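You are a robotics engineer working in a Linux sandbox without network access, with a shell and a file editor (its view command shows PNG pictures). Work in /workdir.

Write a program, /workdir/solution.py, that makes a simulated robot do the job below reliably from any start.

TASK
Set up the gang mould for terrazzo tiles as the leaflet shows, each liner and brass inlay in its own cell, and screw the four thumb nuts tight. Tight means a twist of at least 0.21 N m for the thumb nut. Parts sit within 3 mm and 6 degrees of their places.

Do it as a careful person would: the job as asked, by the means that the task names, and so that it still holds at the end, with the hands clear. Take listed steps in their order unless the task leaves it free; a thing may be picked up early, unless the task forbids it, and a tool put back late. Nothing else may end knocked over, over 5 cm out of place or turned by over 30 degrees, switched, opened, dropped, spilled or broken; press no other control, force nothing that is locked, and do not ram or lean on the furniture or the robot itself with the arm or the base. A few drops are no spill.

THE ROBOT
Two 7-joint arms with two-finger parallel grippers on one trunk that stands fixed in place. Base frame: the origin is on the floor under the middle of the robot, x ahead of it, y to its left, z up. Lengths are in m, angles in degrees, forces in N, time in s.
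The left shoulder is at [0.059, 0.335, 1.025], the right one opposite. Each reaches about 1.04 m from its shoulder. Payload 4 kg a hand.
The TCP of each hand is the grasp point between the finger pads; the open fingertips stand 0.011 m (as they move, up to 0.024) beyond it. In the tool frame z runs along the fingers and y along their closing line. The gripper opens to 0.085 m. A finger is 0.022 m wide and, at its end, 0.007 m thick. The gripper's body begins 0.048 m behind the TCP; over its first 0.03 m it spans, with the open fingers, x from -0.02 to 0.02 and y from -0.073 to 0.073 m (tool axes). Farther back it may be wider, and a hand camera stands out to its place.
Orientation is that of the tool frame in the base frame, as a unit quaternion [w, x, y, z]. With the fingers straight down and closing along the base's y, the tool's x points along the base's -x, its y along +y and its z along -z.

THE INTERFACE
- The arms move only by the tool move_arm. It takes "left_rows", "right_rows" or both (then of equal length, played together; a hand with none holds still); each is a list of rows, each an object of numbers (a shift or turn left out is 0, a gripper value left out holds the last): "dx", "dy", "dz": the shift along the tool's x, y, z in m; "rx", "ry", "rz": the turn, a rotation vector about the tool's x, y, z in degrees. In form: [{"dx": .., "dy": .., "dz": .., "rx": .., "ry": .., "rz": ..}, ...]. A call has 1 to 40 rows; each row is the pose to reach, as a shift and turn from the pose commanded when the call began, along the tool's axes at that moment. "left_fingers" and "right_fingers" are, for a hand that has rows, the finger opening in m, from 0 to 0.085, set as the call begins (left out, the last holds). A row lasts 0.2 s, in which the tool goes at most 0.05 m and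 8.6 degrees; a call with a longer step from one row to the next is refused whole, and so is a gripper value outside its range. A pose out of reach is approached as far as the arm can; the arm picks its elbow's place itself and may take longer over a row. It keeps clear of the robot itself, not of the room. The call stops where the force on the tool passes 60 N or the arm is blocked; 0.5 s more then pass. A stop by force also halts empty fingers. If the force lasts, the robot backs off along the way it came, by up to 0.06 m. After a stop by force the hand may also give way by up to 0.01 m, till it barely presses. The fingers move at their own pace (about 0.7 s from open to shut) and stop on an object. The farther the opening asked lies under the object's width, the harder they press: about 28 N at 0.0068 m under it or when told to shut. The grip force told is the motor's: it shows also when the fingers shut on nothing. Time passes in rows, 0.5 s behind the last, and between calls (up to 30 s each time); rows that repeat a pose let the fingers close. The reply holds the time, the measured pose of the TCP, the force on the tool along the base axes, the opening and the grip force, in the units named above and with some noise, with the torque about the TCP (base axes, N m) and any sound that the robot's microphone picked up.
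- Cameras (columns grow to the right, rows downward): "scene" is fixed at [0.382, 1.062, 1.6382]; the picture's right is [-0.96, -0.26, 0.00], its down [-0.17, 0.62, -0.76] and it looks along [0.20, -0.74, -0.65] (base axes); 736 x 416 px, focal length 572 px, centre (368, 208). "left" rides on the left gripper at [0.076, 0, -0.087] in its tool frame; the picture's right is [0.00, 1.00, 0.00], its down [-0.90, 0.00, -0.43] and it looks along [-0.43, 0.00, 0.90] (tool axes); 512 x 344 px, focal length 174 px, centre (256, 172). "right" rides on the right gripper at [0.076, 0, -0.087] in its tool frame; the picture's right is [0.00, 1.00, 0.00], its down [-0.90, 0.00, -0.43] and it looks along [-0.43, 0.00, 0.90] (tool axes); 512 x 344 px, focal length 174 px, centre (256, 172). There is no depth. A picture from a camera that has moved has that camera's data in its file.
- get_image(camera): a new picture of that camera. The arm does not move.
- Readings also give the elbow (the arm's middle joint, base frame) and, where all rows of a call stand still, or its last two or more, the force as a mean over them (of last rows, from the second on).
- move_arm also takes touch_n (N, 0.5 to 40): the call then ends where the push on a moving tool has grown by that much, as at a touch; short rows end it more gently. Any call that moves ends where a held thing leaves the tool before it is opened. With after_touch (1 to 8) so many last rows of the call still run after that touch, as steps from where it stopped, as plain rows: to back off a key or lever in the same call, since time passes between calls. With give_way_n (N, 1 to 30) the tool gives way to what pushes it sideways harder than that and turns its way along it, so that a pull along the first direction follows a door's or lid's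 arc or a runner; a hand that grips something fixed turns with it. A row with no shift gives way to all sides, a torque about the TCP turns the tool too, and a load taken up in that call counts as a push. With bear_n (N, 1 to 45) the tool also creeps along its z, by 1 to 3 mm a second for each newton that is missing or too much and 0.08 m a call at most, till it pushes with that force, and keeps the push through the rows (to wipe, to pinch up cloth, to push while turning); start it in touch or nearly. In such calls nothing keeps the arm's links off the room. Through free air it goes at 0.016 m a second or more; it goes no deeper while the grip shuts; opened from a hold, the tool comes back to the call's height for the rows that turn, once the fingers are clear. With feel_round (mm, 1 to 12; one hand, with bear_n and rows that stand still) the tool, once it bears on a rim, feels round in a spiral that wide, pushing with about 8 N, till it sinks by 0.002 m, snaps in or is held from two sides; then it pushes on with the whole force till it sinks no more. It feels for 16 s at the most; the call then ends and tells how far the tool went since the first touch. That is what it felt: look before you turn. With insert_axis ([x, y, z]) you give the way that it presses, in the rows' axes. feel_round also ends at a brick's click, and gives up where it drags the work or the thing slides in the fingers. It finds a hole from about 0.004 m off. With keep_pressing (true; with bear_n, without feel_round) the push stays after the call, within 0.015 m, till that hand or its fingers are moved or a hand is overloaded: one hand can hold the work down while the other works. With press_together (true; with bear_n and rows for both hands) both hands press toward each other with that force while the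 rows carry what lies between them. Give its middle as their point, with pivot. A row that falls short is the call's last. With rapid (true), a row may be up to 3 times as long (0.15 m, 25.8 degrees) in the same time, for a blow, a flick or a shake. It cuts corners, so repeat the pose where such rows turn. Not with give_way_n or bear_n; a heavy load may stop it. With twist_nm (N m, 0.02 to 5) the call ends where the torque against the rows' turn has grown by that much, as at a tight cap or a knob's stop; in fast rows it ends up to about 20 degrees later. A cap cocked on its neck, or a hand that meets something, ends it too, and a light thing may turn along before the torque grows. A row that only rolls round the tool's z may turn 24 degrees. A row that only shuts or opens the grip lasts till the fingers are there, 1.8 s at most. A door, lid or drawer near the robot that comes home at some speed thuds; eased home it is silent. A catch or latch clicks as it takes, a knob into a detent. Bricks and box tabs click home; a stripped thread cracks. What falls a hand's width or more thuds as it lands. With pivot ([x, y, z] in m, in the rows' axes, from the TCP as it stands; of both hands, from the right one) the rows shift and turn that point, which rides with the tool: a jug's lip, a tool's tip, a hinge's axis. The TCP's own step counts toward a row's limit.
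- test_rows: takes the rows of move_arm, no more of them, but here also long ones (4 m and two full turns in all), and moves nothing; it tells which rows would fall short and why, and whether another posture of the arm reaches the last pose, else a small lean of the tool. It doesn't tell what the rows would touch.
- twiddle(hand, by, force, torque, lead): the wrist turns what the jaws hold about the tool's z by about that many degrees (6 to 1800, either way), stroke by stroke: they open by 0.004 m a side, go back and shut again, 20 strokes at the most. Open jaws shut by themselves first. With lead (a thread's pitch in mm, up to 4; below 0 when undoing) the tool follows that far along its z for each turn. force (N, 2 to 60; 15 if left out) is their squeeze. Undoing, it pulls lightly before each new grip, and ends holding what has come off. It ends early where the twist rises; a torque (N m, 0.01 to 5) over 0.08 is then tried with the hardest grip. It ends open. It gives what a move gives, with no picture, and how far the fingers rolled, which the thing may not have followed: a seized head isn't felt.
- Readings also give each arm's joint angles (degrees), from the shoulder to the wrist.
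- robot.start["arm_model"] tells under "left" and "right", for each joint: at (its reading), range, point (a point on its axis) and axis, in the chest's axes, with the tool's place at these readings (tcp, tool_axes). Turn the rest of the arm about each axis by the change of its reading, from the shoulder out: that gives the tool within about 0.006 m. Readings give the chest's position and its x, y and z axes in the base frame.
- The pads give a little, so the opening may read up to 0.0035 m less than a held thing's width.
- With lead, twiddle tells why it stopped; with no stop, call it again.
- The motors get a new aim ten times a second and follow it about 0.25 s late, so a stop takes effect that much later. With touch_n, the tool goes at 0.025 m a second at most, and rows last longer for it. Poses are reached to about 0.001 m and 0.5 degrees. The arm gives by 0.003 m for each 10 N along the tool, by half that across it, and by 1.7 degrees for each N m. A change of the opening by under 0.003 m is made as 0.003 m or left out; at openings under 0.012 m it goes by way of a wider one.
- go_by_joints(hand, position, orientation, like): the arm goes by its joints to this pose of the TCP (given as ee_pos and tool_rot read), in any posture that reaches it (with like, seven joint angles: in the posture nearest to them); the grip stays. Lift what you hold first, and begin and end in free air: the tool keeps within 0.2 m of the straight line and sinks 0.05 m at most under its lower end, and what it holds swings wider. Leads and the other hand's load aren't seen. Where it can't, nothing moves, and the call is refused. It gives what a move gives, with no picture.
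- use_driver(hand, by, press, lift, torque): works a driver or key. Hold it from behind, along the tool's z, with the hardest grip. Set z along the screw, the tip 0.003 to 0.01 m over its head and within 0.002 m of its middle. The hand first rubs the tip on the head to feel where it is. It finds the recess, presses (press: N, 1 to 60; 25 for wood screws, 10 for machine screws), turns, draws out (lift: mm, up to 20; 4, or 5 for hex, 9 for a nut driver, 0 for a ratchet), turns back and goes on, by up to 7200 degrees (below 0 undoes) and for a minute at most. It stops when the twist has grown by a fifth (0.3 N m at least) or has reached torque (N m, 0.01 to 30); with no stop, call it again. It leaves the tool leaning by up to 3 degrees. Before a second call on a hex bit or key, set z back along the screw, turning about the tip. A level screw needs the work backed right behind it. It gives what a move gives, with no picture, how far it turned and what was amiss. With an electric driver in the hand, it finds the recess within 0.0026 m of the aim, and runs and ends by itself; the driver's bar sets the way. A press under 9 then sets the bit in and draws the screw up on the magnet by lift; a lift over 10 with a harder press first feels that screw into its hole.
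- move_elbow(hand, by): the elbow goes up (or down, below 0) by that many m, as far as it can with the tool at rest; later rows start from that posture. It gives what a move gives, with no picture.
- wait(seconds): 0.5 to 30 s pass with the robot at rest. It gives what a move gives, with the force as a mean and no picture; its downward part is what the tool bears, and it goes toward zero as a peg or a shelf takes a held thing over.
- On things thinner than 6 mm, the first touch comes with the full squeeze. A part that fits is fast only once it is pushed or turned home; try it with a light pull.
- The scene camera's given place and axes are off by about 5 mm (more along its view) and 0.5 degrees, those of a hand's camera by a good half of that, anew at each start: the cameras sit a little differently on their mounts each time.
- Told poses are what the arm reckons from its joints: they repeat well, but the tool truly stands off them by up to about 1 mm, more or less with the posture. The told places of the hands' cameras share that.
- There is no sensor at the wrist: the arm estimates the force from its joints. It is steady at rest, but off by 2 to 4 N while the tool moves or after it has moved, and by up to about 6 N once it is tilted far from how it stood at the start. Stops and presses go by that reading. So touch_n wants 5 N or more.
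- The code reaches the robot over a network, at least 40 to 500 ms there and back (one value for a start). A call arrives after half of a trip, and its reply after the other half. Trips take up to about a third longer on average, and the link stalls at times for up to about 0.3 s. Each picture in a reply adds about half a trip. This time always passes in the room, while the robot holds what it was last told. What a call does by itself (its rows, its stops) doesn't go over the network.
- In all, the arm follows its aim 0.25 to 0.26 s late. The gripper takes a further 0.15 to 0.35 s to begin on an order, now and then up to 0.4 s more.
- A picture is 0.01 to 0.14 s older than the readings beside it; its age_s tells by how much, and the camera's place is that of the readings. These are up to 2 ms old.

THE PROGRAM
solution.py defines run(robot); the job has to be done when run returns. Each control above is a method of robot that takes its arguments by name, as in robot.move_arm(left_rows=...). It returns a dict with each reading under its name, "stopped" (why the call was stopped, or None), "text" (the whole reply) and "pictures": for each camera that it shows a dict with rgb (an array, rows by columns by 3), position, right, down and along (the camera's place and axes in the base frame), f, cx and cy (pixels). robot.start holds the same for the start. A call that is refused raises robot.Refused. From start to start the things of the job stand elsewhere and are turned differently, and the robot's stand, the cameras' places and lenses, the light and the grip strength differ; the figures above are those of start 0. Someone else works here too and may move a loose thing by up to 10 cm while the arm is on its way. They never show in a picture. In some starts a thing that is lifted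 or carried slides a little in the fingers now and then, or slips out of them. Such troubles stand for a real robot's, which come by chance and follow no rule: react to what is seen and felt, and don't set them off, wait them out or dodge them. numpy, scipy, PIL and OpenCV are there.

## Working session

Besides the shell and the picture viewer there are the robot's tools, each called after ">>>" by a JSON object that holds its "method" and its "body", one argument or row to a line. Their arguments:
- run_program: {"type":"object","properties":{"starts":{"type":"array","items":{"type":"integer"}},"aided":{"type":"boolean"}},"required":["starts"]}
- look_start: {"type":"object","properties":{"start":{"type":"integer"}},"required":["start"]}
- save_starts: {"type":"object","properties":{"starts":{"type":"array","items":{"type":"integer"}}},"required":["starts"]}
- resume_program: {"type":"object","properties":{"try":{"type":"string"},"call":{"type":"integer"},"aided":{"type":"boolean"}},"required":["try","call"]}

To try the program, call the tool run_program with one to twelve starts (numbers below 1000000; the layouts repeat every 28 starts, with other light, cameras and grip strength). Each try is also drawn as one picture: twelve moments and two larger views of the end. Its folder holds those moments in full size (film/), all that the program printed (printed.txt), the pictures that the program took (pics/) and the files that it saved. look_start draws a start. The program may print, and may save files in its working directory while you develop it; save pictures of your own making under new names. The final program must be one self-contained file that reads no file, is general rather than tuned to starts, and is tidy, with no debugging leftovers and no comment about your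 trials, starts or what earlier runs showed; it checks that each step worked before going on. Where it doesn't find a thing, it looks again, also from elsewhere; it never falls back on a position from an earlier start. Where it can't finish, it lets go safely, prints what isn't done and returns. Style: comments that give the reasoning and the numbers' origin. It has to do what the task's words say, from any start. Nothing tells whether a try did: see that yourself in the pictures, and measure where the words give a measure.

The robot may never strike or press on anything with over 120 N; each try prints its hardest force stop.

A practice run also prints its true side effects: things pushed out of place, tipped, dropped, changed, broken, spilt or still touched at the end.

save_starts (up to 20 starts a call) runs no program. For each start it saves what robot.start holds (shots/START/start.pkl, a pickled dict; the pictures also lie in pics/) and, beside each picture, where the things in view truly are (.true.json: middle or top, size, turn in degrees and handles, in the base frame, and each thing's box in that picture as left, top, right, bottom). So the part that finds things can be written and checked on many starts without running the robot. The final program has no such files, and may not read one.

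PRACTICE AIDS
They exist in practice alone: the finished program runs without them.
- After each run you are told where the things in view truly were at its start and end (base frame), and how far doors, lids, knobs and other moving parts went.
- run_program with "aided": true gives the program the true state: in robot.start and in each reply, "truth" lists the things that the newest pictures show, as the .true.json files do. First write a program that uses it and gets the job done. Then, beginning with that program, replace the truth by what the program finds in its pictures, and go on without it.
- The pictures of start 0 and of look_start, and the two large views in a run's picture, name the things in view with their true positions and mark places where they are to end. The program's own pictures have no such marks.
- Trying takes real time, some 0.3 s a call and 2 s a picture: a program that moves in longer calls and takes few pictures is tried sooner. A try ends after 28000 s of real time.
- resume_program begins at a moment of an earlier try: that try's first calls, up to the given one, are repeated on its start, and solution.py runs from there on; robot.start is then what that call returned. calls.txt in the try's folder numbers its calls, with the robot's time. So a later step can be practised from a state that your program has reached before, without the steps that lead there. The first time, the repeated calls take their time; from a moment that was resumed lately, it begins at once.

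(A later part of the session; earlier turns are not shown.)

```bash
cd /workdir && cat src/40_arms.py src/50_plan.py
```

```text
# ---------------------------------------------------------------------------
# The arms
# ---------------------------------------------------------------------------

HANDS = ("left", "right")
SIGN = {"left": 1, "right": -1}          # the right arm is the left one's mirror image
DOWN = turn(Y, 180)                      # fingers down, camera toward the robot
UPPER_ARM, FOREARM, WRIST = 0.4208, 0.3143, 0.3095   # lengths, from the arm model
REACH = 0.731                            # shoulder to wrist, with the elbow still bent by 12 degrees
OPEN = 0.085


def shoulder(hand):
    return np.array([0.06, 0.33 * SIGN[hand], 1.025])


def posture(hand, tools):
    """For tool poses (one or many): shoulder-to-wrist distance and joint angles, elbow up."""
    mirror = np.array([1, SIGN[hand], 1])
    axes = tools[..., :3, :3] * mirror * mirror[:, None]
    way = (tools[..., :3, 3] - WRIST * tools[..., :3, 2] - shoulder(hand)) * mirror
    stretch = np.linalg.norm(way, axis=-1)
    span = np.clip(stretch, 0.2, UPPER_ARM + FOREARM - 1e-4)
    heading = np.arctan2(way[..., 1], way[..., 0])
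    lift = np.arccos(way[..., 2] / stretch) - np.arccos(
        (UPPER_ARM ** 2 + span ** 2 - FOREARM ** 2) / (2 * UPPER_ARM * span))
    bend = np.arccos((span ** 2 - UPPER_ARM ** 2 - FOREARM ** 2) / (2 * UPPER_ARM * FOREARM))
    forearm = Rotation.from_euler("ZY", np.stack([heading, lift + bend], -1).reshape(-1, 2))
    wrist = np.swapaxes(forearm.as_matrix().reshape(axes.shape), -1, -2) @ axes
    joints = [-heading, lift, 0 * lift, bend, np.arctan2(wrist[..., 1, 2], wrist[..., 0, 2]),
              np.arccos(np.clip(wrist[..., 2, 2], -1, 1)), np.arctan2(-wrist[..., 2, 1], wrist[..., 2, 0])]
    return stretch, np.stack(joints, -1) / DEG


def tool_pose(position, twist, lean=np.zeros(3)):
    """Fingers down, leant by a rotation vector and then twisted about the vertical (degrees)."""
    return shift(*position) @ turn(Z, twist) @ turn(lean, 1) @ DOWN


def twist_and_lean(tool):
    twist = yaw_of(tool @ DOWN)
    return twist, to_step(turn(Z, -twist) @ tool @ DOWN)[3:] / DEG


def within_reach(hand, tool):
    """The tool pose, drawn level toward the shoulder as far as its reach demands."""
    way = tool[:3, 3] - WRIST * tool[:3, 2] - shoulder(hand)
    level = np.linalg.norm(way[:2])
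    excess = level - np.sqrt(max(REACH ** 2 - way[2] ** 2, 0.01))
    return shift(*(-way[:2] / level * excess)) @ tool if excess > 0 else tool


def path(hand, start, goal, pace=0.04, swing=8.0):
    """Poses from start to goal, at most `pace` m and `swing` degrees apart."""
    (twist, lean), (last_twist, last_lean) = twist_and_lean(start), twist_and_lean(goal)
    # The last joint cannot go round, so the twist goes the way that this joint has to.
    change = posture(hand, goal)[1] - posture(hand, start)[1]
    wanted = -SIGN[hand] * (change[6] + change[0] + 0.5 * change[4])
    twisting = wanted + wrap(last_twist - twist - wanted)
    if max(apart(start, goal) / np.array([0.1, 15])) < 1:
        twisting = wrap(twisting)
    way, leaning = goal[:3, 3] - start[:3, 3], last_lean - lean
    angle = np.hypot(np.linalg.norm(leaning), twisting)
    for count in itertools.count(int(max(np.linalg.norm(way) / pace, angle / swing)) + 1):
        poses = [within_reach(hand, tool_pose(
            start[:3, 3] + share * way, twist + share * twisting, lean + share * leaning))
            for share in np.arange(1, count + 1) / count]
        steps = np.array([apart(a, b) for a, b in zip([start] + poses, poses)])
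        if (steps.max(0) < (0.049, 8.5)).all() or count > 150:   # a row's limits
            return poses


def passable(hand, poses):
    """Whether the wrist can follow these poses: off its stops and never straight."""
    wrist = posture(hand, np.array(poses))[1][:, 4:]
    return (np.abs(wrist) < (150, 115, 168)).all() and wrist[:, 1].min() > 12 and (
        np.abs(np.diff(wrist, axis=0)) < 35).all()


def abreast(poses, point):
    """The pose on the way through the poses that is nearest to a point."""
    way = [a @ from_step(share * to_step(inv(a) @ b))
           for a, b in zip(poses, poses[1:]) for share in np.linspace(0, 1, 21)]
    return min(way, key=lambda pose: np.linalg.norm(pose[:3, 3] - point))


class Arm:
    """One arm with its gripper and camera."""

    STICK = spread(0.3, 0.3, 0.3, 0.12, 0.12, 0.12)   # how far the tool comes to rest off its aim

    def __init__(self, robot, hand, readings):
        self.robot, self.hand, self.readings = robot, hand, readings
        self.lens = Lens()
        self.resync()

    @property
    def pose(self):
        w, x, y, z = self.readings[self.hand + "_tool_rot"]
        pose = shift(*self.readings[self.hand + "_ee_pos"])
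        pose[:3, :3] = Rotation.from_quat([x, y, z, w]).as_matrix()
        return pose

    @property
    def joints(self):
        return np.array(self.readings[self.hand + "_joint angles"])

    @property
    def opening(self):
        return self.readings[self.hand + "_gripper_width"]

    @property
    def force(self):
        mean = self.readings.get(self.hand + "_mean force")
        return np.array(mean or self.readings[self.hand + "_force"])

    def note(self, reply):
        for hand in HANDS:
            self.readings.pop(hand + "_mean force", None)
        self.readings.update(reply)
        return reply["stopped"]

    def resync(self, aim=None):
        """Rows count from the commanded pose; where a call has lost track of it, take a guess."""
        self.aim, self.doubt = self.pose if aim is None else aim, np.diag((3 * self.STICK) ** 2)

    def follow(self, goal):
        """Keep track of the commanded pose over a free move, with a Kalman filter.

        Rows are relative, so a slight error of the aim's turn grows into a shift on a
        long move; and a single reading is off by as much as the joints stick.
        """
        back = inv(goal) @ self.aim
        carry = np.kron(np.eye(2), back[:3, :3])
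        carry[:3, 3:] = np.cross(back[:3, 3], back[:3, :3].T).T
        doubt = carry @ self.doubt @ carry.T + np.diag((0.3 * self.STICK) ** 2)
        gain = doubt @ np.linalg.inv(doubt + np.diag(self.STICK ** 2))
        self.aim = goal @ from_step(gain @ to_step(inv(goal) @ self.pose))
        self.doubt = doubt - gain @ doubt
        if self.is_off(goal):
            self.resync()

    def is_off(self, goal):
        return max(apart(goal, self.pose) / np.array([3 * MM, 2])) > 1

    def rows(self, poses):
        steps = [to_step(inv(self.aim) @ pose) / (1, 1, 1, DEG, DEG, DEG) for pose in poses]
        return [dict(zip(("dx", "dy", "dz", "rx", "ry", "rz"), map(float, step))) for step in steps]

    def play(self, poses, fingers=None, free=True, **options):
        """Go through the poses, one a row; returns why the arm stopped early, if it did."""
        if fingers is not None:
            options[self.hand + "_fingers"] = float(np.clip(fingers, 0.0, OPEN))
        while poses:
            # A call has 40 rows at most, and a row's rotation must stay under half a turn.
            count = next((i for i, pose in enumerate(poses[:40])
                          if apart(self.aim, pose)[1] > 170), min(len(poses), 40))
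            batch, poses = poses[:count], poses[count:]
            options[self.hand + "_rows"] = self.rows(batch)
            stopped = self.note(self.robot.move_arm(**options))
            if stopped and "touch_n" in options:   # the command stays on the way, abreast of the tool
                self.resync(abreast([self.aim] + batch, self.pose[:3, 3]))
            elif stopped or "bear_n" in options:
                self.resync()
            elif "out of reach" in self.readings["text"] and self.is_off(batch[-1]):
                self.resync()
                stopped = "the arm fell short"
            elif free and not poses:
                self.follow(batch[-1])
            else:
                self.aim = batch[-1]
            if stopped:
                return stopped
        return None

    def move(self, *goals, pace=0.04, **options):
        poses = []
        for goal in goals:
            poses += path(self.hand, poses[-1] if poses else self.aim, goal, pace)
        return self.play(poses + poses[-1:], **options)

    def press(self, *goals, pace, force):
        """A move that may end in contact; tells whether the push grew to this force."""
        return self.move(*goals, pace=pace, touch_n=force, free=False) and self.readings["stopped"]

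    def swing(self, goal):
        """Go by the joints into the elbow-up posture, which leaves the wrist the most play."""
        goal = within_reach(self.hand, goal)
        x, y, z, w = Rotation.from_matrix(goal[:3, :3]).as_quat()
        try:
            self.note(self.robot.go_by_joints(
                hand=self.hand, position=goal[:3, 3].tolist(), orientation=[w, x, y, z],
                like=posture(self.hand, goal)[1].tolist()))
        except self.robot.Refused:
            return False
        self.resync()
        return True

    def look(self):
        picture = self.robot.get_image(camera=self.hand)["pictures"][self.hand]
        return View(picture, self.lens, self.opening)


# ---------------------------------------------------------------------------
# Planning: which hand takes a part, how, and whether it has to set it down on the way
# ---------------------------------------------------------------------------

@functools.cache
def hand_points(opening):
    """Points on the hand at an opening in whole mm, closest on the fingers."""
    points = np.concatenate([wire(solid, solid.radius / 6) for solid in hand_at(opening).solids])
    return points[points[:, 2] > -0.15]


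def form_grips(name, width, y, low, high, floors):
    faces = {"round": 12, "square": 2, "hexagon": 3}[name]
    return [(0, y, face * 180 / faces, width, low, high, floors) for face in range(faces)]


def grips_of(kind):
    """Pairs of faces to grip: place, closing direction, width, foot, top, fingertip heights (mm)."""
    if kind is SIDES:
        return [(x, 0, 90, BAR[1], 0, SIDE, (5, 12)) for x in (0, -15, 15, -28, 28)]
    if kind is STRAPS:
        return [(x, 0, 90, BAR[1], 0, STRAP, (-1.5, 1)) for x in (0, -12, 12)]
    if kind is DIVIDERS:
        return [(0, 0, 90, 7.8, 0, 41, (20, 30)), (0, 0, 0, 34, 27, 41, (29.5,))]
    if kind is NUTS:   # each pad on two teeth
        return [(0, 0, angle, 30, HUB, NUT, (3.5,)) for angle in range(15, 180, 30)]
    if kind in INLAYS.values():
        return form_grips(kind.name.split()[0], kind.size[0] / MM, 0, 0, INLAY, (4, 10))
    # A liner. Fingers hardly fit between two of them, so there it is held by its boss.
    colour = kind.colour
    boss = form_grips(FORMS[colour], BOSSES[colour], BOSS_Y, LINER, BOSS, (LINER + 0.4,)) if colour in FORMS else []
    return [(0, y, 0, 48.3, 0, LINER, (1.3,)) for y in (12, 0)] + [(0, 0, 90, 68.3, 0, LINER, (1.3,))] + boss


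class Grasps:
    """All ways to hold a kind of part: tool poses in its frame, widths and costs.

    The hand may lean about its closing line, which keeps the pads flat on the part
    and draws the wrist back toward the shoulder; most of the mould is out of reach
    of an upright hand. A lean above zero puts the camera on the upper side.
    """

    def __init__(self, kind):
        pad = np.array(list(itertools.product(np.arange(-10.5, 11), np.arange(0.5, PAD[1]))))
        tools, widths, costs = [], [], []
        for x, y, closing, width, foot, top, floors in grips_of(kind):
            for lean, floor in itertools.product(range(-30, 51, 5), floors):
                sin, cos = np.sin(lean * DEG), np.cos(lean * DEG)
                tip = floor + PAD[0] / 2 * abs(sin)
                along, up = pad @ (-cos, sin), tip + pad @ (sin, cos)
                touching = (up > foot) & (up < top)
                if touching.sum() < 30:
                    continue
                # The patch in which pad and part touch is centred on the grip's place.
                local = (shift(-along[touching].mean() * MM, 0, tip * MM) @ turn(Y, lean) @ DOWN
                         @ shift(z=-tip_ahead(width * MM)))
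                cost = (lean / (25 if lean > 0 else 14)) ** 2 + 100 / touching.sum() + (x / 22) ** 2
                for flip in (-90, 90):
                    tool = flat(x * MM, y * MM, 0, closing + flip) @ local
                    points = apply(tool, hand_points(round(width + 4)))
                    if min(solid.gap(points).min() for solid in kind.shape.solids) > 0.5 * MM:
                        tools.append(tool), widths.append(width * MM), costs.append(cost)
        self.tools, self.widths, self.costs = map(np.array, (tools, widths, costs))


grasps_of = functools.cache(Grasps)


def strain(hand, tools, rise, spare=4):
    """The cost of tool poses for an arm that must also get `rise` above them; inf if it can't.

    A plan keeps some mm and degrees to spare, for what a closer look will change.
    """
    stretch, joints = posture(hand, tools)
    stretch = np.maximum(stretch, posture(hand, raised(tools, rise))[0])
    roll, pitch, spin = np.moveaxis(np.abs(joints[..., 4:]), -1, 0)
    able = (stretch < REACH - spare * MM) & (tools[..., 2, 2] < -0.6)
    able &= np.max([roll - 114, 14 - pitch, pitch - 114, spin - 164], 0) < -spare
    cost = (np.maximum(stretch - 0.70, 0) / 0.03) ** 2 + (np.maximum(spin - 120, 0) / 50) ** 2
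    return np.where(able, cost + (np.maximum(35 - pitch, 0) / 20) ** 2, np.inf)


def crowding(room, tool, width, way):
    """The cost of the fingers' nearness to other things, and the play that suits them best."""
    if room.gaps(apply(tool, hand_points(round(width / MM)))).min() < 0.6 * MM:
        return np.inf, 0.0
    choice = 0.0, 0.0
    for play in (6 * MM, 4 * MM, 2.5 * MM, 1.6 * MM):   # on each side of the part
        if play <= choice[0]:
            break
        points = apply(tool, hand_points(round(min(width + 2 * play, OPEN) / MM)))
        points = points[points[:, 2] < TABLE + 0.15]
        # Heights are better known than places, so the check starts a little way up.
        track = points + np.array([3, 9, 16, 25, 36, 50])[:, None, None] * MM * way
        choice = max(choice, (min(play, room.gaps(track).min()), play))
    return ((1.8 * MM / choice[0]) ** 2 if choice[0] > 0.9 * MM else np.inf), choice[1]


def way_in(pose):
    """The direction from which the hand comes to a part: its own upright, if it stands."""
    return pose[:3, 2] if tilt_of(pose) < 50 else Z


class Site:
    """Poses of a part, with the cost of each grasp there (hand by pose by grasp).

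    The check for collisions is slow, so it is made only for entries that look best.
    """

    def __init__(self, kind, poses, room, rise=0.03):
        self.grasps, self.poses, self.room = grasps_of(kind), np.array(poses), room
        tools = self.poses[:, None] @ self.grasps.tools
        self.costs = np.array([strain(hand, tools, rise) for hand in HANDS])
        self.plays = {}

    def settled(self, pose, grasp):
        """True if this entry's cost is final already; it is made so otherwise."""
        if (pose, grasp) in self.plays:
            return True
        cost, self.plays[pose, grasp] = crowding(
            self.room, self.tool(pose, grasp), self.grasps.widths[grasp], way_in(self.poses[pose]))
        self.costs[:, pose, grasp] += cost
        return False

    def tool(self, pose, grasp):
        return self.poses[pose] @ self.grasps.tools[grasp]


class Carry:
    """One planned pick and place."""

    def __init__(self, hand, grasp, source, start, goal, end):
        self.hand, self.grip = HANDS[hand], source.grasps.tools[grasp]
        self.width, self.end, self.target = source.grasps.widths[grasp], end, goal.poses[end]
        self.sound = all([source.settled(start, grasp), goal.settled(end, grasp)])
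        self.take_play, self.leave_play = source.plays[start, grasp], goal.plays[end, grasp]
        self.cost = source.costs[hand, start, grasp] + goal.costs[hand, end, grasp] + source.grasps.costs[grasp]
        if self.sound:
            ends = [raised(tool, 0.05) for tool in (source.tool(start, grasp), goal.tool(end, grasp))]
            if not passable(self.hand, path(self.hand, *ends)):
                goal.costs[hand, end, grasp], self.sound = np.inf, False


def cheapest(costs):
    return np.unravel_index(costs.argmin(), costs.shape)


def plan_direct(source, goal):
    for _ in range(1500):
        total = source.costs + goal.costs + source.grasps.costs
        hand, end, grasp = cheapest(total)
        if not np.isfinite(total.min()):
            break
        carry = Carry(hand, grasp, source, 0, goal, end)
        if carry.sound:
            return carry
    return None


def plan_relay(source, spots, goal):
    """The first leg of the best way by one of the free spots, and the cost of both legs."""
    for _ in range(500):
        first = source.costs + spots.costs + source.grasps.costs
        second = spots.costs + goal.costs.min(1, keepdims=True) + source.grasps.costs
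        total = first.min((0, 2)) + second.min((0, 2))
        spot = total.argmin()
        if not np.isfinite(total[spot]):
            break
        there = Carry(*cheapest(first[:, spot]), source, 0, spots, spot)
        hand, grasp = cheapest(second[:, spot])
        on = Carry(hand, grasp, spots, spot, goal, goal.costs[hand, :, grasp].argmin())
        if there.sound and on.sound:
            return there, total[spot]
    return None, np.inf


def free_spots(kind, room, base):
    """Poses at which a part would stand flat and clear: on the bench, a board or the base."""
    long = kind.size[0] > 0.1
    outline = rectangle(*kind.size[:2]) if long else polygon(np.hypot(*kind.size[:2]) / 2, 4, first=45) * 1.1
    shares = np.linspace(-1, 1, 40 if long else 9)
    patch = np.array([(*(outline.max(0) * (u, v)), 0) for u in shares for v in (-1, -0.5, 0, 0.5, 1)])
    grid = np.array(list(itertools.product(np.arange(-0.36, 0.37, 0.02), np.arange(-0.18, 0.13, 0.01))))
    spots = []
    for level, yaw in itertools.product((BOARD, TABLE, base[2, 3] + PLATE * MM), (0, 90) if long else (0,)):
        places = apply(levelled(base), np.c_[grid, np.zeros(len(grid))]) * (1, 1, 0) + level * Z
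        points = places[:, None] + apply(turn(Z, yaw_of(base) + yaw), patch)
        borne = ((room.gaps(points - MM * Z) < 0) & (room.gaps(points + MM * Z) > 0)).all(1)
        borne &= points[..., 0].min(1) > FRONT + 0.02
        space = room.gaps(points + 12 * MM * Z).min(1) + room.gaps(points + 3 * MM * Z).min(1)
        for i in np.argsort(-space * borne, kind="stable")[:(borne & (space > 10 * MM)).sum()]:
            if all(np.linalg.norm(places[i] - spot[:3, 3]) > 0.05 for spot in spots):
                spots.append(flat(*places[i], yaw_of(base) + yaw))
    spots.sort(key=lambda spot: np.linalg.norm(spot[:2, 3] - base[:2, 3] + (0.05, 0)))
    return [spot @ turn(Z, yaw) for spot in spots[:16] for yaw in range(0, 360, 180 if long else 30)]


def alike(kind, pose):
    """The poses in which a part looks the same as in this one."""
    return [pose @ turn(Z, yaw) for yaw in range(0, 360, kind.period or 15)]


def with_first_turn(kind, costs, axis):
    """A nut is turned in by a tooth before the hand lets go, and its targets lie a tooth apart."""
    return np.maximum(costs, np.roll(costs, 1, axis)) if kind is NUTS else costs


def plan_carry(thing, targets, rise, room, base):
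    """The next carry for a part, whether it ends at a target, and the cost of the whole way."""
    source, goal = Site(thing.kind, [thing.pose], room), Site(thing.kind, targets, room, rise)
    goal.costs = with_first_turn(thing.kind, goal.costs, 1)
    extra = 2.0   # what setting a part down and taking it anew is worth
    direct = plan_direct(source, goal)
    cost = direct.cost if direct else np.inf
    if cost > extra + 3:
        spots = free_spots(thing.kind, room, base)
        relay, both = plan_relay(source, Site(thing.kind, spots, room), goal) if spots else (None, cost)
        if both + extra < cost:
            return relay, False, both + extra
    return direct, True, cost


def plan_landing(kind, hand, start, grip, width, targets, rise, room):
    """The best target for a part that is in the hand already, and the fingers' play there."""
    tools = np.array(targets) @ grip
    costs, finds = with_first_turn(kind, strain(hand, tools, rise, 0), 0), []
    for i in np.argsort(costs)[:np.isfinite(costs).sum()]:
        cost, play = crowding(room, tools[i], width, Z)
        if passable(hand, path(hand, start, raised(tools[i], 0.05))):   # a tight place is left to the touch
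            finds.append((-min(cost, 50) - costs[i] - apart(start, tools[i])[1] / 90, targets[i], max(play, 0.0016)))
    return best(finds)[1:] if finds else None


def plan_strokes(place, room):
    """How to turn a nut: hand, tool pose (in the nut's frame) as a stroke begins, and its angle.

    A stroke takes in whole teeth. The far nuts need a lean toward the shoulder, which turns
    away with the stroke, so their strokes are shorter.
    """
    step, strokes = 10, (120, 90, 60, 30)
    site = Site(NUTS, [place @ turn(Z, -angle) for angle in range(0, 360, step)], room)
    for _ in range(300):
        worst = np.maximum.accumulate([np.roll(site.costs, -i, 1) for i in range(strokes[0] // step + 1)])
        total = np.array([worst[angle // step] + 300 / angle for angle in strokes]) + 3 * site.grasps.costs
        stroke, hand, first, grasp = cheapest(total)
        if not np.isfinite(total.min()):
            break
        poses = (first + np.arange(strokes[stroke] // step + 1)) % len(site.poses)
        if all([site.settled(pose, grasp) for pose in poses]):
            if passable(HANDS[hand], [site.tool(pose, grasp) for pose in poses]):
                return HANDS[hand], inv(place) @ site.tool(first, grasp), strokes[stroke]
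            site.costs[hand, first, grasp] = np.inf
    return None
```

```bash
cd /workdir && cat src/55_seats.py src/60_bench.py
```

```text
# ---------------------------------------------------------------------------
# The leaflet: where each part goes, in the order of its steps
# ---------------------------------------------------------------------------

class Seat:
    """A place in the mould.

    `entry` is how far above it a part first meets what guides it, and `rest` how far above
    it the hand may have to leave the part.
    """

    def __init__(self, name, kind, x, y, z, yaw, entry, rest=0.0, on=None):
        self.name, self.kind, self.on = name, kind, on
        self.local, self.entry, self.rest = flat(x * MM, y * MM, z * MM, yaw), entry * MM, rest * MM
        self.thing = None   # the part that sits here
        self.turned, self.tight = 0.0, False   # of a nut: degrees so far, and whether it is done


def leaflet():
    """The seats, step by step, in the base's frame (an inlay's in its liner's)."""
    lines = {"pin side": STUDS[-1][1], "plain side": STUDS[0][1]}
    liners = {colour: Seat(colour + " liner", LINERS[colour], cell * PITCH, 0, PLATE, 0, PIN_TOP - PLATE)
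              for colour, cell in CELLS.items()}
    return [
        [Seat("slotted side, " + name, SIDES, 0, y, PLATE, 180 * (y > 0), STUD_TOP - PLATE)
         for name, y in lines.items()],
        # Green has no boss to hold it by, so it comes first, while it has no neighbours.
        [liners[colour] for colour in ("green", "red", "blue", "yellow")],
        [Seat(kind.name, kind, 0, BOSS_Y, LINER, 0, BOSS - LINER, on=liners[colour])
         for colour, kind in INLAYS.items()],
        [Seat(f"divider {slot + 3}", DIVIDERS, slot * PITCH, 0, PLATE, 90, SIDE) for slot in range(-2, 3)],
        # A strap is so thin that the fingertips may land on the side before it does.
        [Seat("strap, " + name, STRAPS, 0, y, PLATE + SIDE, 0, STUD_TOP - PLATE - SIDE, 2.2)
         for name, y in lines.items()],
        # A nut sinks by 1.7 mm over the stud's tapered end; from there on it has to be turned.
        [Seat(f"thumb nut {i + 1}", NUTS, x, y, TOP, 0, STUD_TOP - TOP, STUD_TOP - TOP - 1.7)
         for i, (x, y) in enumerate(STUDS)],
    ]


def working_place(base, room):
    """Where to slide the base so that the hands reach its far side best.

    It stays within 43 mm and 12 degrees of where it was, and 4 mm off other things.
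    """
    rim = np.array([(*point, 0) for point in np.linspace(
        rectangle(*BASE.size[:2]), np.roll(rectangle(*BASE.size[:2]), 1, 0), 30).reshape(-1, 2)])
    rim = np.r_[rim + 5 * MM * Z, rim + PLATE * MM * Z]
    moves = [step for step in itertools.product(range(-42, 1, 2), range(-40, 41, 8), range(-12, 13, 2))
             if np.hypot(*step[:2]) < 43]
    poses = np.array([[shift(x * MM * share, y * MM * share) @ base @ turn(Z, yaw * share)
                       for share in (0.5, 1)] for x, y, yaw in moves])
    points = np.einsum("nsij,pj->nspi", poses[..., :3, :3], rim) + poses[..., None, :3, 3]
    least = min(4 * MM, room.gaps(apply(base, rim)).min())
    poses = poses[room.gaps(points).min((1, 2)) >= least, 1]
    far = np.sign(base[0, 1])
    seats = poses @ flat(0, far * STUDS[-1][1] * MM, PLATE * MM, 0)
    site = Site(SIDES, seats, room, 0.05)
    cost = np.minimum((site.costs + site.grasps.costs).min((0, 2)), 100 + 1000 * seats[:, 0, 3])
    way = np.array([apart(base, pose) for pose in poses])
    return poses[(cost + (way[:, 0] / 0.08) ** 2 + (way[:, 1] / 20) ** 2).argmin()]


# ---------------------------------------------------------------------------
# What lies on the bench
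# ---------------------------------------------------------------------------

# Kinds of one colour and size are looked for together, and the large ones first.
LARGE = [[BASE], [SIDES], [STRAPS], *([kind] for kind in LINERS.values()), [DIVIDERS]]
SMALL = [list(INLAYS.values()), [NUTS]]


class Trouble(Exception):
    """A step did not go as it should."""


@functools.lru_cache(2)
def mould_with(seats):
    """The base and the parts in these seats as one body."""
    shape = Shape().join(BASE.shape, np.eye(4))
    for seat in seats:
        shape.join(seat.kind.shape, seat.on.local @ seat.local if seat.on else seat.local)
    return Kind("mould", shape, BASE.colour, 1, 360)


class Bench:
    """The things that have been found, and the leaflet's seats."""

    def __init__(self):
        self.things, self.steps = [], leaflet()
        self.seats = [seat for step in self.steps for seat in step]

    def all_of(self, *kinds):
        return [thing for thing in self.things if thing.kind in kinds]

    def missing(self, kinds):
        return [kind for kind in kinds for _ in range(kind.count - len(self.all_of(kind)))]

    def loose(self, *kinds):
        return [thing for thing in self.all_of(*kinds) if all(seat.thing is not thing for seat in self.seats)]

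    @property
    def parts(self):
        return [thing for thing in self.things if thing.kind.colour != "wood"]

    @property
    def base(self):
        return self.all_of(BASE)[0]

    def place_of(self, seat):
        return (seat.on.thing if seat.on else self.base).pose @ seat.local

    def room(self, without=None):
        return Room([thing for thing in self.things if thing is not without])

    def around(self, pose, *without, reach=0.1):
        """The parts that may hide one at this pose from a camera."""
        return [(thing.kind.shape, thing.pose) for thing in self.parts if thing not in without
                and np.linalg.norm(thing.middle - pose[:3, 3]) < reach + thing.kind.size[0] / 2]

    def find(self, kinds, views):
        """Look in the pictures for the parts of these kinds that are not yet known."""
        missing, finds = self.missing(kinds), []
        if missing:
            room = self.room() if self.all_of(TRAY) else None   # of no use without the boards
            taken = [(thing.kind, thing.pose) for thing in self.parts]
            for guess in guesses(missing[0], views, BENCH, len(missing) + 4, taken):
                finds += [(*identify(kind, guess, views, self.around(guess), room), kind)
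                          for kind in dict.fromkeys(missing)]
        for score, pose, kind in sorted(finds, key=lambda find: -find[0]):
            twice = (Room(self.parts).gaps(apply(pose, kind.body) + 2 * MM * Z) < 0).mean() > 0.15
            if score > FOUND and self.missing([kind]) and not twice:
                self.things.append(Thing(kind, pose))
                note("found", kind.name, score, pose)

    def find_boards(self, views):
        """Each board is looked for under what it carries at the start."""
        for board, kinds in ((RACK, [STRAPS, SIDES]), (LINER_TRAY, LINERS.values()), (TRAY, [DIVIDERS])):
            load = np.array([thing.middle for thing in self.all_of(*kinds)])
            if len(load) and self.missing([board]):
                self.things.append(Thing(board, find_board(board, load, views)))
                self.things += [Thing(CRADLE, thing.pose) for thing in self.all_of(*kinds) if board is TRAY]

    def find_all(self, views):
        """Check the known parts and look for all others; returns the kinds of which some are missing."""
        kinds = list(itertools.chain(*LARGE, *SMALL))
        if any(seat.thing for seat in self.seats):
            self.refit_mould(views)
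        for thing in self.loose(*kinds[any(seat.thing for seat in self.seats):]):
            kind, near = thing.kind, best_views(thing.kind, thing.pose, views, 1)
            others, room, score = self.around(thing.pose, thing), self.room(thing), 0.0
            if near:
                score, thing.pose = follow_up(kind, thing.pose, near[0], others, room)
            if score < 1.5 * FOUND:
                note("gone", kind.name, score)
                self.things.remove(thing)
        for group in LARGE:
            self.find(group, views)
        self.find_boards(views)
        for group in SMALL:
            self.find(group, views)
        return self.missing(kinds)

    def confirm(self, thing, view):
        """Take a close look at a loose part; False if it is, or lies, other than was thought."""
        kind, was = thing.kind, thing.pose
        others, room = self.around(was, thing), self.room(thing)
        score, pose = follow_up(kind, was, view, others, room)
        finds = [(score, pose, kind)]
        finds += [(*identify(rival, was, [view], others, room), rival)
                  for rival in kind.rivals if self.loose(rival) or self.missing([rival])]
        note("confirm", kind.name, *[find[0] for find in finds], inv(was) @ best(finds)[1])
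        score, thing.pose, seen = best(finds)
        if score < FOUND:
            raise Trouble(f"the {kind.name} is not where it was")
        for other in self.loose(seen) if seen is not kind else ():
            other.kind = kind
        thing.kind = seen
        return seen is kind and max(apart(was, thing.pose) / np.array([4 * MM, 6])) < 1

    def move_mould(self, pose):
        """Give the base a new pose; what has been built on it goes along."""
        change, self.base.pose = pose @ inv(self.base.pose), pose
        for seat in self.seats:
            if seat.thing:
                seat.thing.pose = change @ seat.thing.pose

    def refit_mould(self, views):
        """Fit the base with all that is built on it, but for the nuts, whose teeth may stand anyhow."""
        seats = tuple(seat for seat in self.seats if seat.thing and seat.kind is not NUTS)
        mould, was = mould_with(seats), self.base.pose
        others = self.around(was, self.base, *[seat.thing for seat in seats], reach=0.2)
        views = best_views(mould, was, views, 3)
        starts = [was, *sweep(mould, [was], lattice(X, Y), views, others)]
        fits = [fit_shape(mould.shape, start, views, spread(3, 3, 0.1, 0.03, 0.03, 2), others)
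                for start in starts]
        support, fit = best(zip((fits[0].support * HABIT, fits[1].support), fits))
        note("mould", fits[0].support, fits[1].support, round(fit.length), inv(was) @ fit.pose)
        if support < 0.22:
            raise Trouble("the mould is not where it was")
        self.move_mould(flat(*fit.pose[:2, 3], TABLE, yaw_of(fit.pose)))

    def adopt(self, seat):
        """Count a loose part as seated if it has come to lie in this seat."""
        for thing in self.loose(seat.kind):
            for pose in alike(seat.kind, self.place_of(seat)):
                if max(apart(pose, thing.pose) / np.array([3 * MM, 8])) < 1:
                    seat.thing, thing.pose = thing, pose
        return seat.thing

    def seated(self, seat, view, play):
        """Fit the part in a seat within the given play; gives its merit and its offset."""
        thing, others = seat.thing, self.around(seat.thing.pose, seat.thing)
        fit = fit_shape(thing.kind.shape, thing.pose, [view], play, others)
        score = merit(thing.kind, fit, [view], others)
        note("seated", seat.name, score, fit.support, round(fit.length), inv(thing.pose) @ fit.pose)
        return score, inv(thing.pose) @ fit.pose
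```

```bash
cd /workdir && cat src/70_job.py
```

```text
# ---------------------------------------------------------------------------
# The job
# ---------------------------------------------------------------------------

SAFE = TABLE + 0.074   # nothing on the bench is as high: the mould with its nuts comes to 68 mm
# Lines along the bench from which to look: distance ahead and twist of the hand. Each further
# one looks from another side, behind what hid a part before.
SCANS = [(0.67, 90), (0.61, 0), (0.69, 170)]
THREAD = 2150          # degrees from a nut's first hold on its stud to the strap (7.5 mm at 1.25 mm a turn)
TWIST = 0.35           # N m: the 0.21 asked for, and what the reading can be off by while the hand turns


def note(*words):
    pass


def check(stopped):
    if stopped:
        raise Trouble(stopped)


def aloft(tool, load=(), level=SAFE):
    """A tool pose, raised till the hand and its load (points in its frame) clear everything."""
    points = np.r_[hand_points(0), hand_points(85), np.reshape(load, (-1, 3))]
    return raised(tool, max(level - apply(tool, points)[:, 2].min(), 0.0))


class Hold:
    """A part in a hand. `grip` is the tool's pose in the part's frame."""

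    # How far the part may be from where it is thought to be, about the pads. Pictures tell its
    # distance poorly, so it matters what has happened to it since the last one.
    TAKEN = spread(2, 0.3, 0.15, 0.3, 0.15, 0.4)     # it still stands on a known level
    CARRIED = spread(0.7, 0.2, 2.5, 0.2, 1, 0.3)     # it may have slid down
    PUSHED = spread(2, 0.3, 1.5, 0.3, 2, 0.4)

    def __init__(self, arm, thing, grip, width):
        self.arm, self.thing, self.grip, self.width = arm, thing, grip, width
        self.origin = thing.pose
        self.doubt = self.TAKEN if tilt_of(thing.pose) < 1 else self.PUSHED

    @property
    def load(self):
        return apply(inv(self.grip), self.thing.kind.corners)

    @property
    def lost(self):
        return self.arm.opening < self.width - 4 * MM   # the pads give by 3.5 mm at most

    def refit(self, view):
        """See how the part sits now: it can slide along the pads and turn about their closing line."""
        kind, pose = self.thing.kind, view.tool @ inv(self.grip)
        pads = apply(self.grip, Z * (tip_ahead(self.width) - 5 * MM))
        axes = flat(*pads, np.arctan2(self.grip[1, 1], self.grip[0, 1]) / DEG - 90)
        turned = [pose @ axes @ turn(Y, angle) @ inv(axes) for angle in range(-24, 25, 3)]
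        turned += [pose @ turn(Z, angle) for angle in range(5, 30, 5) if kind is NUTS]   # it can roll
        others = sweep(kind, turned, lattice(view.tool[:3, 0], view.tool[:3, 2]), [view], ())[:3]
        fits = [fit_shape(kind.shape, start, [view], doubt, (), (4, 3, 2, 1.5), axes)
                for start, doubt in [(pose, self.doubt)] + [(start, self.PUSHED) for start in others]]
        # By confirmed length: a pose that hides its doubtful edges must not gain by that.
        scores = [merit(kind, fit, [view], ()) * fit.length for fit in fits]
        scores[0] *= HABIT if self.doubt is self.PUSHED else 1.5
        score, fit = best(zip(scores, fits))
        note("held", *[s / max(fits[0].length, 1) for s in scores], inv(pose @ axes) @ fit.pose @ axes)
        if score <= FOUND / 2 * fit.length:
            raise Trouble(f"the {kind.name} is not seen in the fingers")
        self.thing.pose, self.grip, self.doubt = fit.pose, inv(fit.pose) @ view.tool, self.CARRIED


class Job:
    def __init__(self, robot):
        self.robot, self.readings = robot, dict(robot.start)
        self.arms = {hand: Arm(robot, hand, self.readings) for hand in HANDS}
        self.bench, self.hold = Bench(), None

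    # -- Getting about ------------------------------------------------------

    def travel(self, arm, goal, fingers=None):
        """Up, across and down to the goal; the way down ends at a touch."""
        load = self.hold.load if self.hold and self.hold.arm is arm else ()
        start, end = (within_reach(arm.hand, aloft(tool, load)) for tool in (arm.aim, goal))
        across = [aloft(pose, load, SAFE - 0.003) for pose in path(arm.hand, start, end)]
        if apart(arm.aim, start)[0] > 3 * MM:
            check(arm.play(path(arm.hand, arm.aim, start, 0.02)))
        # The elbow drifts sideways over many moves, and the wrist's joints with it.
        askew = np.abs(arm.joints - posture(arm.hand, arm.aim)[1]).max() > 25
        if not len(load) and (askew or not passable(arm.hand, [start] + across)):
            check(arm.move(raised(start, 0.05)))
            arm.swing(raised(end, 0.05))
            across = path(arm.hand, arm.aim, end)
        check(arm.play(across + [end], fingers))
        if apart(end, goal)[0] > MM:
            check(arm.move(goal, pace=0.005, touch_n=12))

    def park(self, arm):
        """Out of the other arm's way and clear of the bench."""
        place = tool_pose((0.5, 0.52 * SIGN[arm.hand], 0.95), 150 * SIGN[arm.hand])
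        if apart(arm.aim, place)[0] > 0.02:
            try:
                self.travel(arm, place)
            except Trouble:
                arm.swing(place)

    def use(self, hand):
        self.park(self.arms[HANDS[hand == "left"]])
        return self.arms[hand]

    # -- Looking ------------------------------------------------------------

    def scan(self, hand, ahead, twist):
        """One hand looks along its half of the bench, in pictures that overlap by half."""
        arm, views = self.use(hand), []
        for y in np.arange(0.6, -0.01, -0.12):
            tool = tool_pose((ahead, y * SIGN[hand], 0.873), twist * SIGN[hand])
            self.travel(arm, within_reach(hand, tool), OPEN)
            views.append(arm.look())
        if arm.lens.wood is None:
            arm.lens.learn_wood(views[1:])
            fit_mount(views)
        return views

    def survey(self):
        views = []
        for ahead, twist in SCANS:
            views += [view for hand in HANDS for view in self.scan(hand, ahead, twist)]
            missing = self.bench.find_all(views)
            if not missing:
                return
            note("missing", *[kind.name for kind in missing])
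        if BASE in missing:
            raise Trouble("the base is not to be found")

    # -- The base -----------------------------------------------------------

    def slide_base(self):
        """Both hands take the two near studs and slide the base to where they reach all of it."""
        base = self.bench.base
        goal = working_place(base.pose, self.bench.room(base))
        note("slide", base.pose, goal)
        if max(apart(base.pose, goal) / np.array([4 * MM, 2])) < 1:
            return
        studs = np.array([(x, y, STUD_TOP - 16) for x, y in STUDS]) * MM
        near = studs[np.argsort(apply(base.pose, studs)[:, 0])[:2]]
        near = near[np.argsort(-apply(base.pose, near)[:, 1])]
        grips = {}
        for hand, stud in zip(HANDS, near):
            # Cameras and wrists outward, so that the hands have room side by side.
            twist = -90 * SIGN[hand] + wrap(yaw_of(base.pose) - 90, 180)
            options = [inv(base.pose) @ tool_pose(apply(base.pose, stud), twist, lean * Y)
                       @ shift(z=-tip_ahead(0.0)) for lean in range(0, -26, -5)]
            able = np.isfinite(strain(hand, base.pose @ options, 0.04) + strain(hand, goal @ options, 0.04))
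            grips[hand] = options[able.argmax() if able.any() else -1]
        self.park(self.arms["left"])
        for hand in HANDS[::-1]:
            arm = self.arms[hand]
            self.travel(arm, aloft(base.pose @ grips[hand]), 0.03)
            self.bench.refit_mould([arm.look()])
            check(arm.move(base.pose @ grips[hand], pace=0.005, touch_n=10))
        # The two cameras differ a little about the base's place; each hand stays where it is.
        grips = {hand: inv(base.pose) @ arm.aim for hand, arm in self.arms.items()}
        self.together(grips, [base.pose], 0.0)
        if min(arm.opening for arm in self.arms.values()) < 3 * MM:
            raise Trouble("a hand has missed its stud")
        step = to_step(inv(base.pose) @ goal)
        count = int(apart(base.pose, goal)[0] / 0.003 + apart(base.pose, goal)[1]) + 1
        self.together(grips, [base.pose @ from_step(step * min(i / count, 1)) for i in range(1, count + 3)])
        self.bench.move_mould(goal)
        self.together(grips, [goal], 0.03)
        for arm in self.arms.values():
            check(arm.move(within_reach(arm.hand, aloft(arm.aim)), pace=0.02))
        self.bench.refit_mould([self.arms["left"].look()])

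    def together(self, grips, poses, fingers=None):
        """Move both hands with the base through its poses."""
        options = {hand + "_rows": arm.rows([pose @ grips[hand] for pose in poses])
                   for hand, arm in self.arms.items()}
        if fingers is not None:
            options.update({hand + "_fingers": fingers for hand in HANDS})
        stopped = self.arms["left"].note(self.robot.move_arm(**options))
        for hand, arm in self.arms.items():
            arm.resync(None if stopped else poses[-1] @ grips[hand])
        check(stopped)

    # -- Picking and placing ------------------------------------------------

    def take(self, thing, carry, insist):
        """Grip a part as planned; False if a close look at it calls for a new plan first."""
        arm, kind = self.use(carry.hand), thing.kind

        def above():
            tool, way = thing.pose @ carry.grip, way_in(thing.pose)
            return within_reach(arm.hand, shift(*way / way[2] * (aloft(tool)[2, 3] - tool[2, 3])) @ tool)

        self.travel(arm, above(), OPEN)
        was = thing.pose
        if not self.bench.confirm(thing, arm.look()):
            if not insist or thing.kind is not kind:
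                return False
            thing.pose = min(alike(kind, thing.pose), key=lambda pose: apart(was, pose)[1])
        tool = thing.pose @ carry.grip
        check(arm.move(above(), fingers=carry.width + 2 * carry.take_play))
        stopped = arm.move(shift(*way_in(thing.pose) * 0.025) @ tool, tool, pace=0.005, touch_n=10)
        check(arm.is_off(tool) and stopped)   # the fingertips may just touch down
        # Closing centres the part between the pads and squares it to them.
        miss = to_step(inv(tool) @ arm.pose) * (1, 0, 1, 0, 1, 0)
        arm.play([arm.aim], 0.0, free=False)
        state(arm, "gripped %.1f" % (carry.width * 1000))
        if not -0.004 < arm.opening - carry.width < 0.002:
            raise Trouble("the fingers did not close on the " + kind.name)
        self.hold = Hold(arm, thing, carry.grip @ from_step(miss), carry.width)
        self.hold.refit(arm.look())
        check(arm.move(shift(*way_in(self.hold.origin) * 0.012) @ arm.aim, pace=0.004))
        return True

    def line_up(self, targets, height):
        """Bring the held part above the best of the targets, and see how it sits in the fingers.

        Returns the target, the fingers' play there and the last picture.
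        """
        hold, arm = self.hold, self.hold.arm
        for _ in range(3):
            landing = plan_landing(hold.thing.kind, arm.hand, aloft(arm.aim, hold.load), hold.grip, hold.width,
                                   targets, height, self.bench.room(hold.thing))
            if not landing:
                raise Trouble(f"the {hold.thing.kind.name} can't be set in as it is held")
            goal = raised(landing[0], height) @ hold.grip
            if apart(arm.aim, goal)[0] > 0.02:
                self.travel(arm, goal)
            else:
                check(arm.move(raised(goal, 0.005), goal, pace=0.005, touch_n=12))
            view = arm.look()
            if hold.lost:
                raise Trouble(f"the {hold.thing.kind.name} has slipped out")
            hold.refit(view)
            if max(apart(goal, raised(landing[0], height) @ hold.grip) / np.array([3 * MM, 2])) < 1:
                break
        return (*landing, view)

    def release(self, play):
        arm, width, self.hold = self.hold.arm, self.hold.width, None
        arm.play([arm.aim], width + 2 * min(play, 0.004), free=False)
        check(arm.move(within_reach(arm.hand, aloft(arm.aim)), pace=0.015))

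    def set_down(self, spots):
        hold, arm = self.hold, self.hold.arm
        spot, play, _ = self.line_up(spots, 0.025)
        tool = spot @ hold.grip
        check(arm.press(raised(tool, 0.025), raised(tool, 0.006), pace=0.004, force=8))
        arm.press(raised(tool, -0.003), pace=0.001, force=6)
        state(arm, "set down %.1f" % ((arm.pose[2, 3] - tool[2, 3]) * 1000))
        hold.thing.pose = spot
        self.release(play)

    def fetch(self, seat):
        """Take the best-placed part for a seat, by way of a free spot where one grip won't do."""
        bench = self.bench
        for turn_number in range(8):
            targets = alike(seat.kind, raised(bench.place_of(seat), seat.rest))
            plans = [(*plan_carry(thing, targets, seat.entry + 0.005, bench.room(thing), bench.base.pose), thing)
                     for thing in bench.loose(seat.kind)]
            carry, direct, cost, thing = min(plans, key=lambda plan: plan[2], default=[None] * 4)
            if not carry:
                break
            note("plan", seat.name, carry.hand, direct, cost, twist_and_lean(carry.grip)[1][1], carry.width * 1000, carry.take_play * 1000, carry.leave_play * 1000)
            if self.take(thing, carry, turn_number % 3 == 2):
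                if direct:
                    return
                self.set_down([carry.target])
        raise Trouble("no way was found to bring the " + seat.name)

    def insert(self, seat, tool):
        """Lower the held part into its seat; True if it went all the way."""
        arm = self.hold.arm

        def depth():
            return arm.pose[2, 3] - tool[2, 3]

        if not arm.press(raised(tool, max(seat.entry - 0.009, -0.002)), pace=0.001, force=6):
            arm.press(raised(tool, -0.003), pace=0.002, force=7)
        state(arm, "down %.1f" % (depth() * 1000))
        # Halfway to the lowest ledge that may hold it up: its own guide, or a liner beside it.
        home = (seat.rest + min(seat.entry, LINER * MM)) / 2
        for push in (8, 8, 15):   # a rim may hold it up, then the shoulder below a stud's thread
            if depth() > home and not self.hold.lost:
                arm.play([arm.aim] * 3, bear_n=push, feel_round=3, insert_axis=(-arm.aim[2, :3]).tolist())
                state(arm, "felt %.1f %s" % (depth() * 1000, (arm.pose[:2, 3] - tool[:2, 3]).round(4) * 1000))
        return depth() < home and np.linalg.norm(arm.pose[:2, 3] - tool[:2, 3]) < 6 * MM

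    def start_nut(self, seat, tool):
        """Set the held nut on its stud and turn it in by a tooth; True if a light pull finds it fast."""
        arm, grip = self.hold.arm, self.hold.grip
        arm.press(raised(tool, seat.entry - 0.003), pace=0.001, force=6)
        tool = raised(tool, arm.pose[2, 3] - tool[2, 3])
        poses = [tool @ inv(grip) @ turn(Z, -angle) @ grip for angle in np.linspace(0, NUTS.period, 5)]
        # The arm is soft: aiming 4 mm lower presses with about 5 N.
        check(arm.play([raised(pose, -0.004) for pose in poses] + poses[-1:], free=False))
        arm.press(raised(poses[-1], 0.006), pace=0.001, force=6)
        fast = arm.pose[2, 3] < tool[2, 3] + 0.0025
        state(arm, "nut %.1f %s" % ((tool @ inv(grip))[2, 3] * 1000 - 787, fast))
        check(arm.play(poses[-1:], free=False))
        return fast

    def bring_home(self, seat):
        """Put the held part in its seat, with a new look before each attempt; gives the fingers' play."""
        bench, hold, arm = self.bench, self.hold, self.hold.arm
        height = max(seat.entry + 0.008, 0.022)
        # A nut finds its stud from 1.3 mm off and can't feel round, so it is tried beside the aim too.
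        asides = [(0, 0)] * 2 + (list(polygon(1.5 * MM, 4)) if seat.kind is NUTS else [(0, 0)])
        for aside in asides:
            place = raised(bench.place_of(seat), seat.rest)
            target, play, view = self.line_up(alike(seat.kind, place), height - seat.rest)
            bench.refit_mould([view])
            if seat.on:   # a liner has a little play, mostly in turning about its pin
                offset = bench.seated(seat.on, view, spread(0.5, 0.2, 0.1, 0.03, 0.03, 0.5))[1]
                seat.on.thing.pose = levelled(seat.on.thing.pose @ offset)
            pose = bench.place_of(seat) @ inv(place) @ target
            tool, lower = shift(*aside) @ pose @ hold.grip, self.start_nut if seat.kind is NUTS else self.insert
            if not arm.press(raised(tool, seat.entry + 0.006), raised(tool, seat.entry + 0.004), pace=0.003, force=8):
                if lower(seat, tool) and not hold.lost:
                    hold.thing.pose = raised(pose, seat.rest * (seat.kind is NUTS))
                    return play
            self.draw_out(tool[2, 3] + height)
        raise Trouble(f"the {seat.name} does not go in")

    def draw_out(self, level):
        """Lift the held part till the TCP is at this level. A part that sticks is let go of."""
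        hold, arm = self.hold, self.hold.arm
        hold.doubt, low = Hold.PUSHED, -np.inf
        arm.play([raised(arm.aim, 0.004)] * 2, free=False)   # takes the push off
        while arm.pose[2, 3] > low + 2 * MM and not hold.lost:
            low = arm.pose[2, 3]
            # Lifting the mould by one edge takes some 12 N.
            if low > level or not arm.press(raised(arm.aim, level - low), pace=0.002, force=10):
                return check(arm.play([arm.aim] * 2))
        hold.thing.pose = arm.pose @ inv(hold.grip)
        self.release(0.003)
        raise Trouble(f"the {hold.thing.kind.name} has stayed behind")

    def fill(self, seat):
        bench = self.bench
        if bench.adopt(seat):
            return
        self.fetch(seat)
        arm, play = self.hold.arm, self.bring_home(seat)
        seat.thing = self.hold.thing
        self.release(play)
        view = arm.look()
        bench.refit_mould([view])
        score, offset = bench.seated(seat, view, spread(1, 1, 1, 1, 1, 2))

    # -- The nuts -----------------------------------------------------------

    def tighten(self, seat, stops):
        """Turn a nut, with strokes of the whole hand about its stud, till so many have met the torque."""
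        bench, width = self.bench, 30 * MM
        plan = plan_strokes(bench.place_of(seat), bench.room(seat.thing))
        if not plan:
            raise Trouble(f"no hand can turn {seat.name}")
        arm, grip, stroke = self.use(plan[0]), *plan[1:]
        note("strokes", arm.hand, stroke, *twist_and_lean(grip)[1], twist_and_lean(bench.place_of(seat) @ grip)[0])
        self.travel(arm, within_reach(arm.hand, aloft(bench.place_of(seat) @ grip)), width + 0.012)
        bench.refit_mould([arm.look()])
        place = bench.place_of(seat)

        def arc(first, last, sink):
            count = int(abs(last - first) / 7.5) + 1
            return [raised(place @ turn(Z, -first - share * (last - first)) @ grip, sink * (0.5 - share))
                    for share in np.arange(1, count + 1) / count]

        def centred():
            """The arm yields to the nut along the closing line, which tells where the stud is."""
            closing = arm.aim[:3, 1]
            return shift(*closing * (closing @ (arm.pose[:3, 3] - arm.aim[:3, 3]))) @ place

        check(arm.move(aloft(place @ grip), raised(place @ grip, 0.5 * MM), pace=0.004, touch_n=10))
        for number in range(max(int(THREAD - seat.turned), 0) // stroke + 12):
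            arm.play([arm.aim], 0.0, free=False)
            if not -0.004 < arm.opening - width < 0.002:
                raise Trouble(f"the fingers did not close on {seat.name}")
            place = centred()
            stopped = arm.play(arc(0, stroke, MM), free=False, twist_nm=TWIST)
            angle, place = -wrap(yaw_of(inv(place) @ arm.aim @ inv(grip))), centred()
            seat.turned += angle
            state(arm, "stroke %d %.0f" % (number, seat.turned))
            arm.play([arm.aim], width + 0.012, free=False)
            # A twist that rises long before the nut can be down comes from something else.
            stops -= "torque" in (stopped or "") and seat.turned > 0.8 * THREAD
            if not stops:
                break
            check(arm.play(arc(angle, 0, -MM)))
        check(arm.move(within_reach(arm.hand, aloft(arm.aim)), pace=0.015))
        if stops:
            raise Trouble(f"{seat.name} does not get tight")
        seat.tight, seat.thing.pose = True, bench.place_of(seat)

    # -- The whole ----------------------------------------------------------

    def put_away(self):
        """Set what is held on a free spot, or else back where it came from."""
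        hold, arm, bench = self.hold, self.hold.arm, self.bench
        self.draw_out(within_reach(arm.hand, aloft(arm.aim, hold.load))[2, 3])
        try:
            self.set_down(free_spots(hold.thing.kind, bench.room(hold.thing), bench.base.pose) + [hold.origin])
        except Trouble:
            if self.hold and not hold.lost:
                tool = hold.origin @ hold.grip
                self.travel(arm, within_reach(arm.hand, aloft(tool, hold.load)))
                arm.press(raised(tool, -0.01), pace=0.003, force=7)
                hold.thing.pose = arm.pose @ inv(hold.grip)

    def free_hands(self):
        """Set aside what is held, and lift both hands clear."""
        try:
            if self.hold and not self.hold.lost:
                self.put_away()
        except Trouble as trouble:
            print("While setting a part aside:", trouble)
        self.hold = None
        for arm in self.arms.values():
            if apart(arm.aim, aloft(arm.aim))[0] > 3 * MM:
                arm.play([arm.aim], arm.opening + 0.008, free=False)
                arm.move(within_reach(arm.hand, aloft(arm.aim)), pace=0.01)

    def persist(self, action, *arguments):
        """Do a step; after any trouble, look at the whole bench again and begin the step anew."""
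        for attempt in range(6):
            try:
                if attempt:
                    self.free_hands()
                    self.survey()
                return action(*arguments)
            except (Trouble, self.robot.Refused) as trouble:
                last = trouble
                print(f"{self.readings['time_s']:.0f} s:", trouble)
        raise Trouble(last)

    def begin(self):
        for hand, arm in self.arms.items():
            arm.swing(tool_pose((0.55, 0.55 * SIGN[hand], 0.95), 90 * SIGN[hand]))
        self.survey()

    def work(self):
        if not self.bench.things:
            self.persist(self.begin)
            self.persist(self.slide_base)
            dump(self, "base")
        for i, seat in enumerate(self.bench.seats):
            if not seat.thing:
                self.persist(self.fill, seat)
                dump(self, i)
            if seat.kind is NUTS and not seat.tight:
                self.persist(self.tighten, seat, 3)
                dump(self, f"t{i}")
        for seat in self.bench.steps[-1][:-1]:   # the later nuts have drawn the straps down further
            self.persist(self.tighten, seat, 1)

    def finish(self):
        self.free_hands()
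        for arm in self.arms.values():
            self.park(arm)
```

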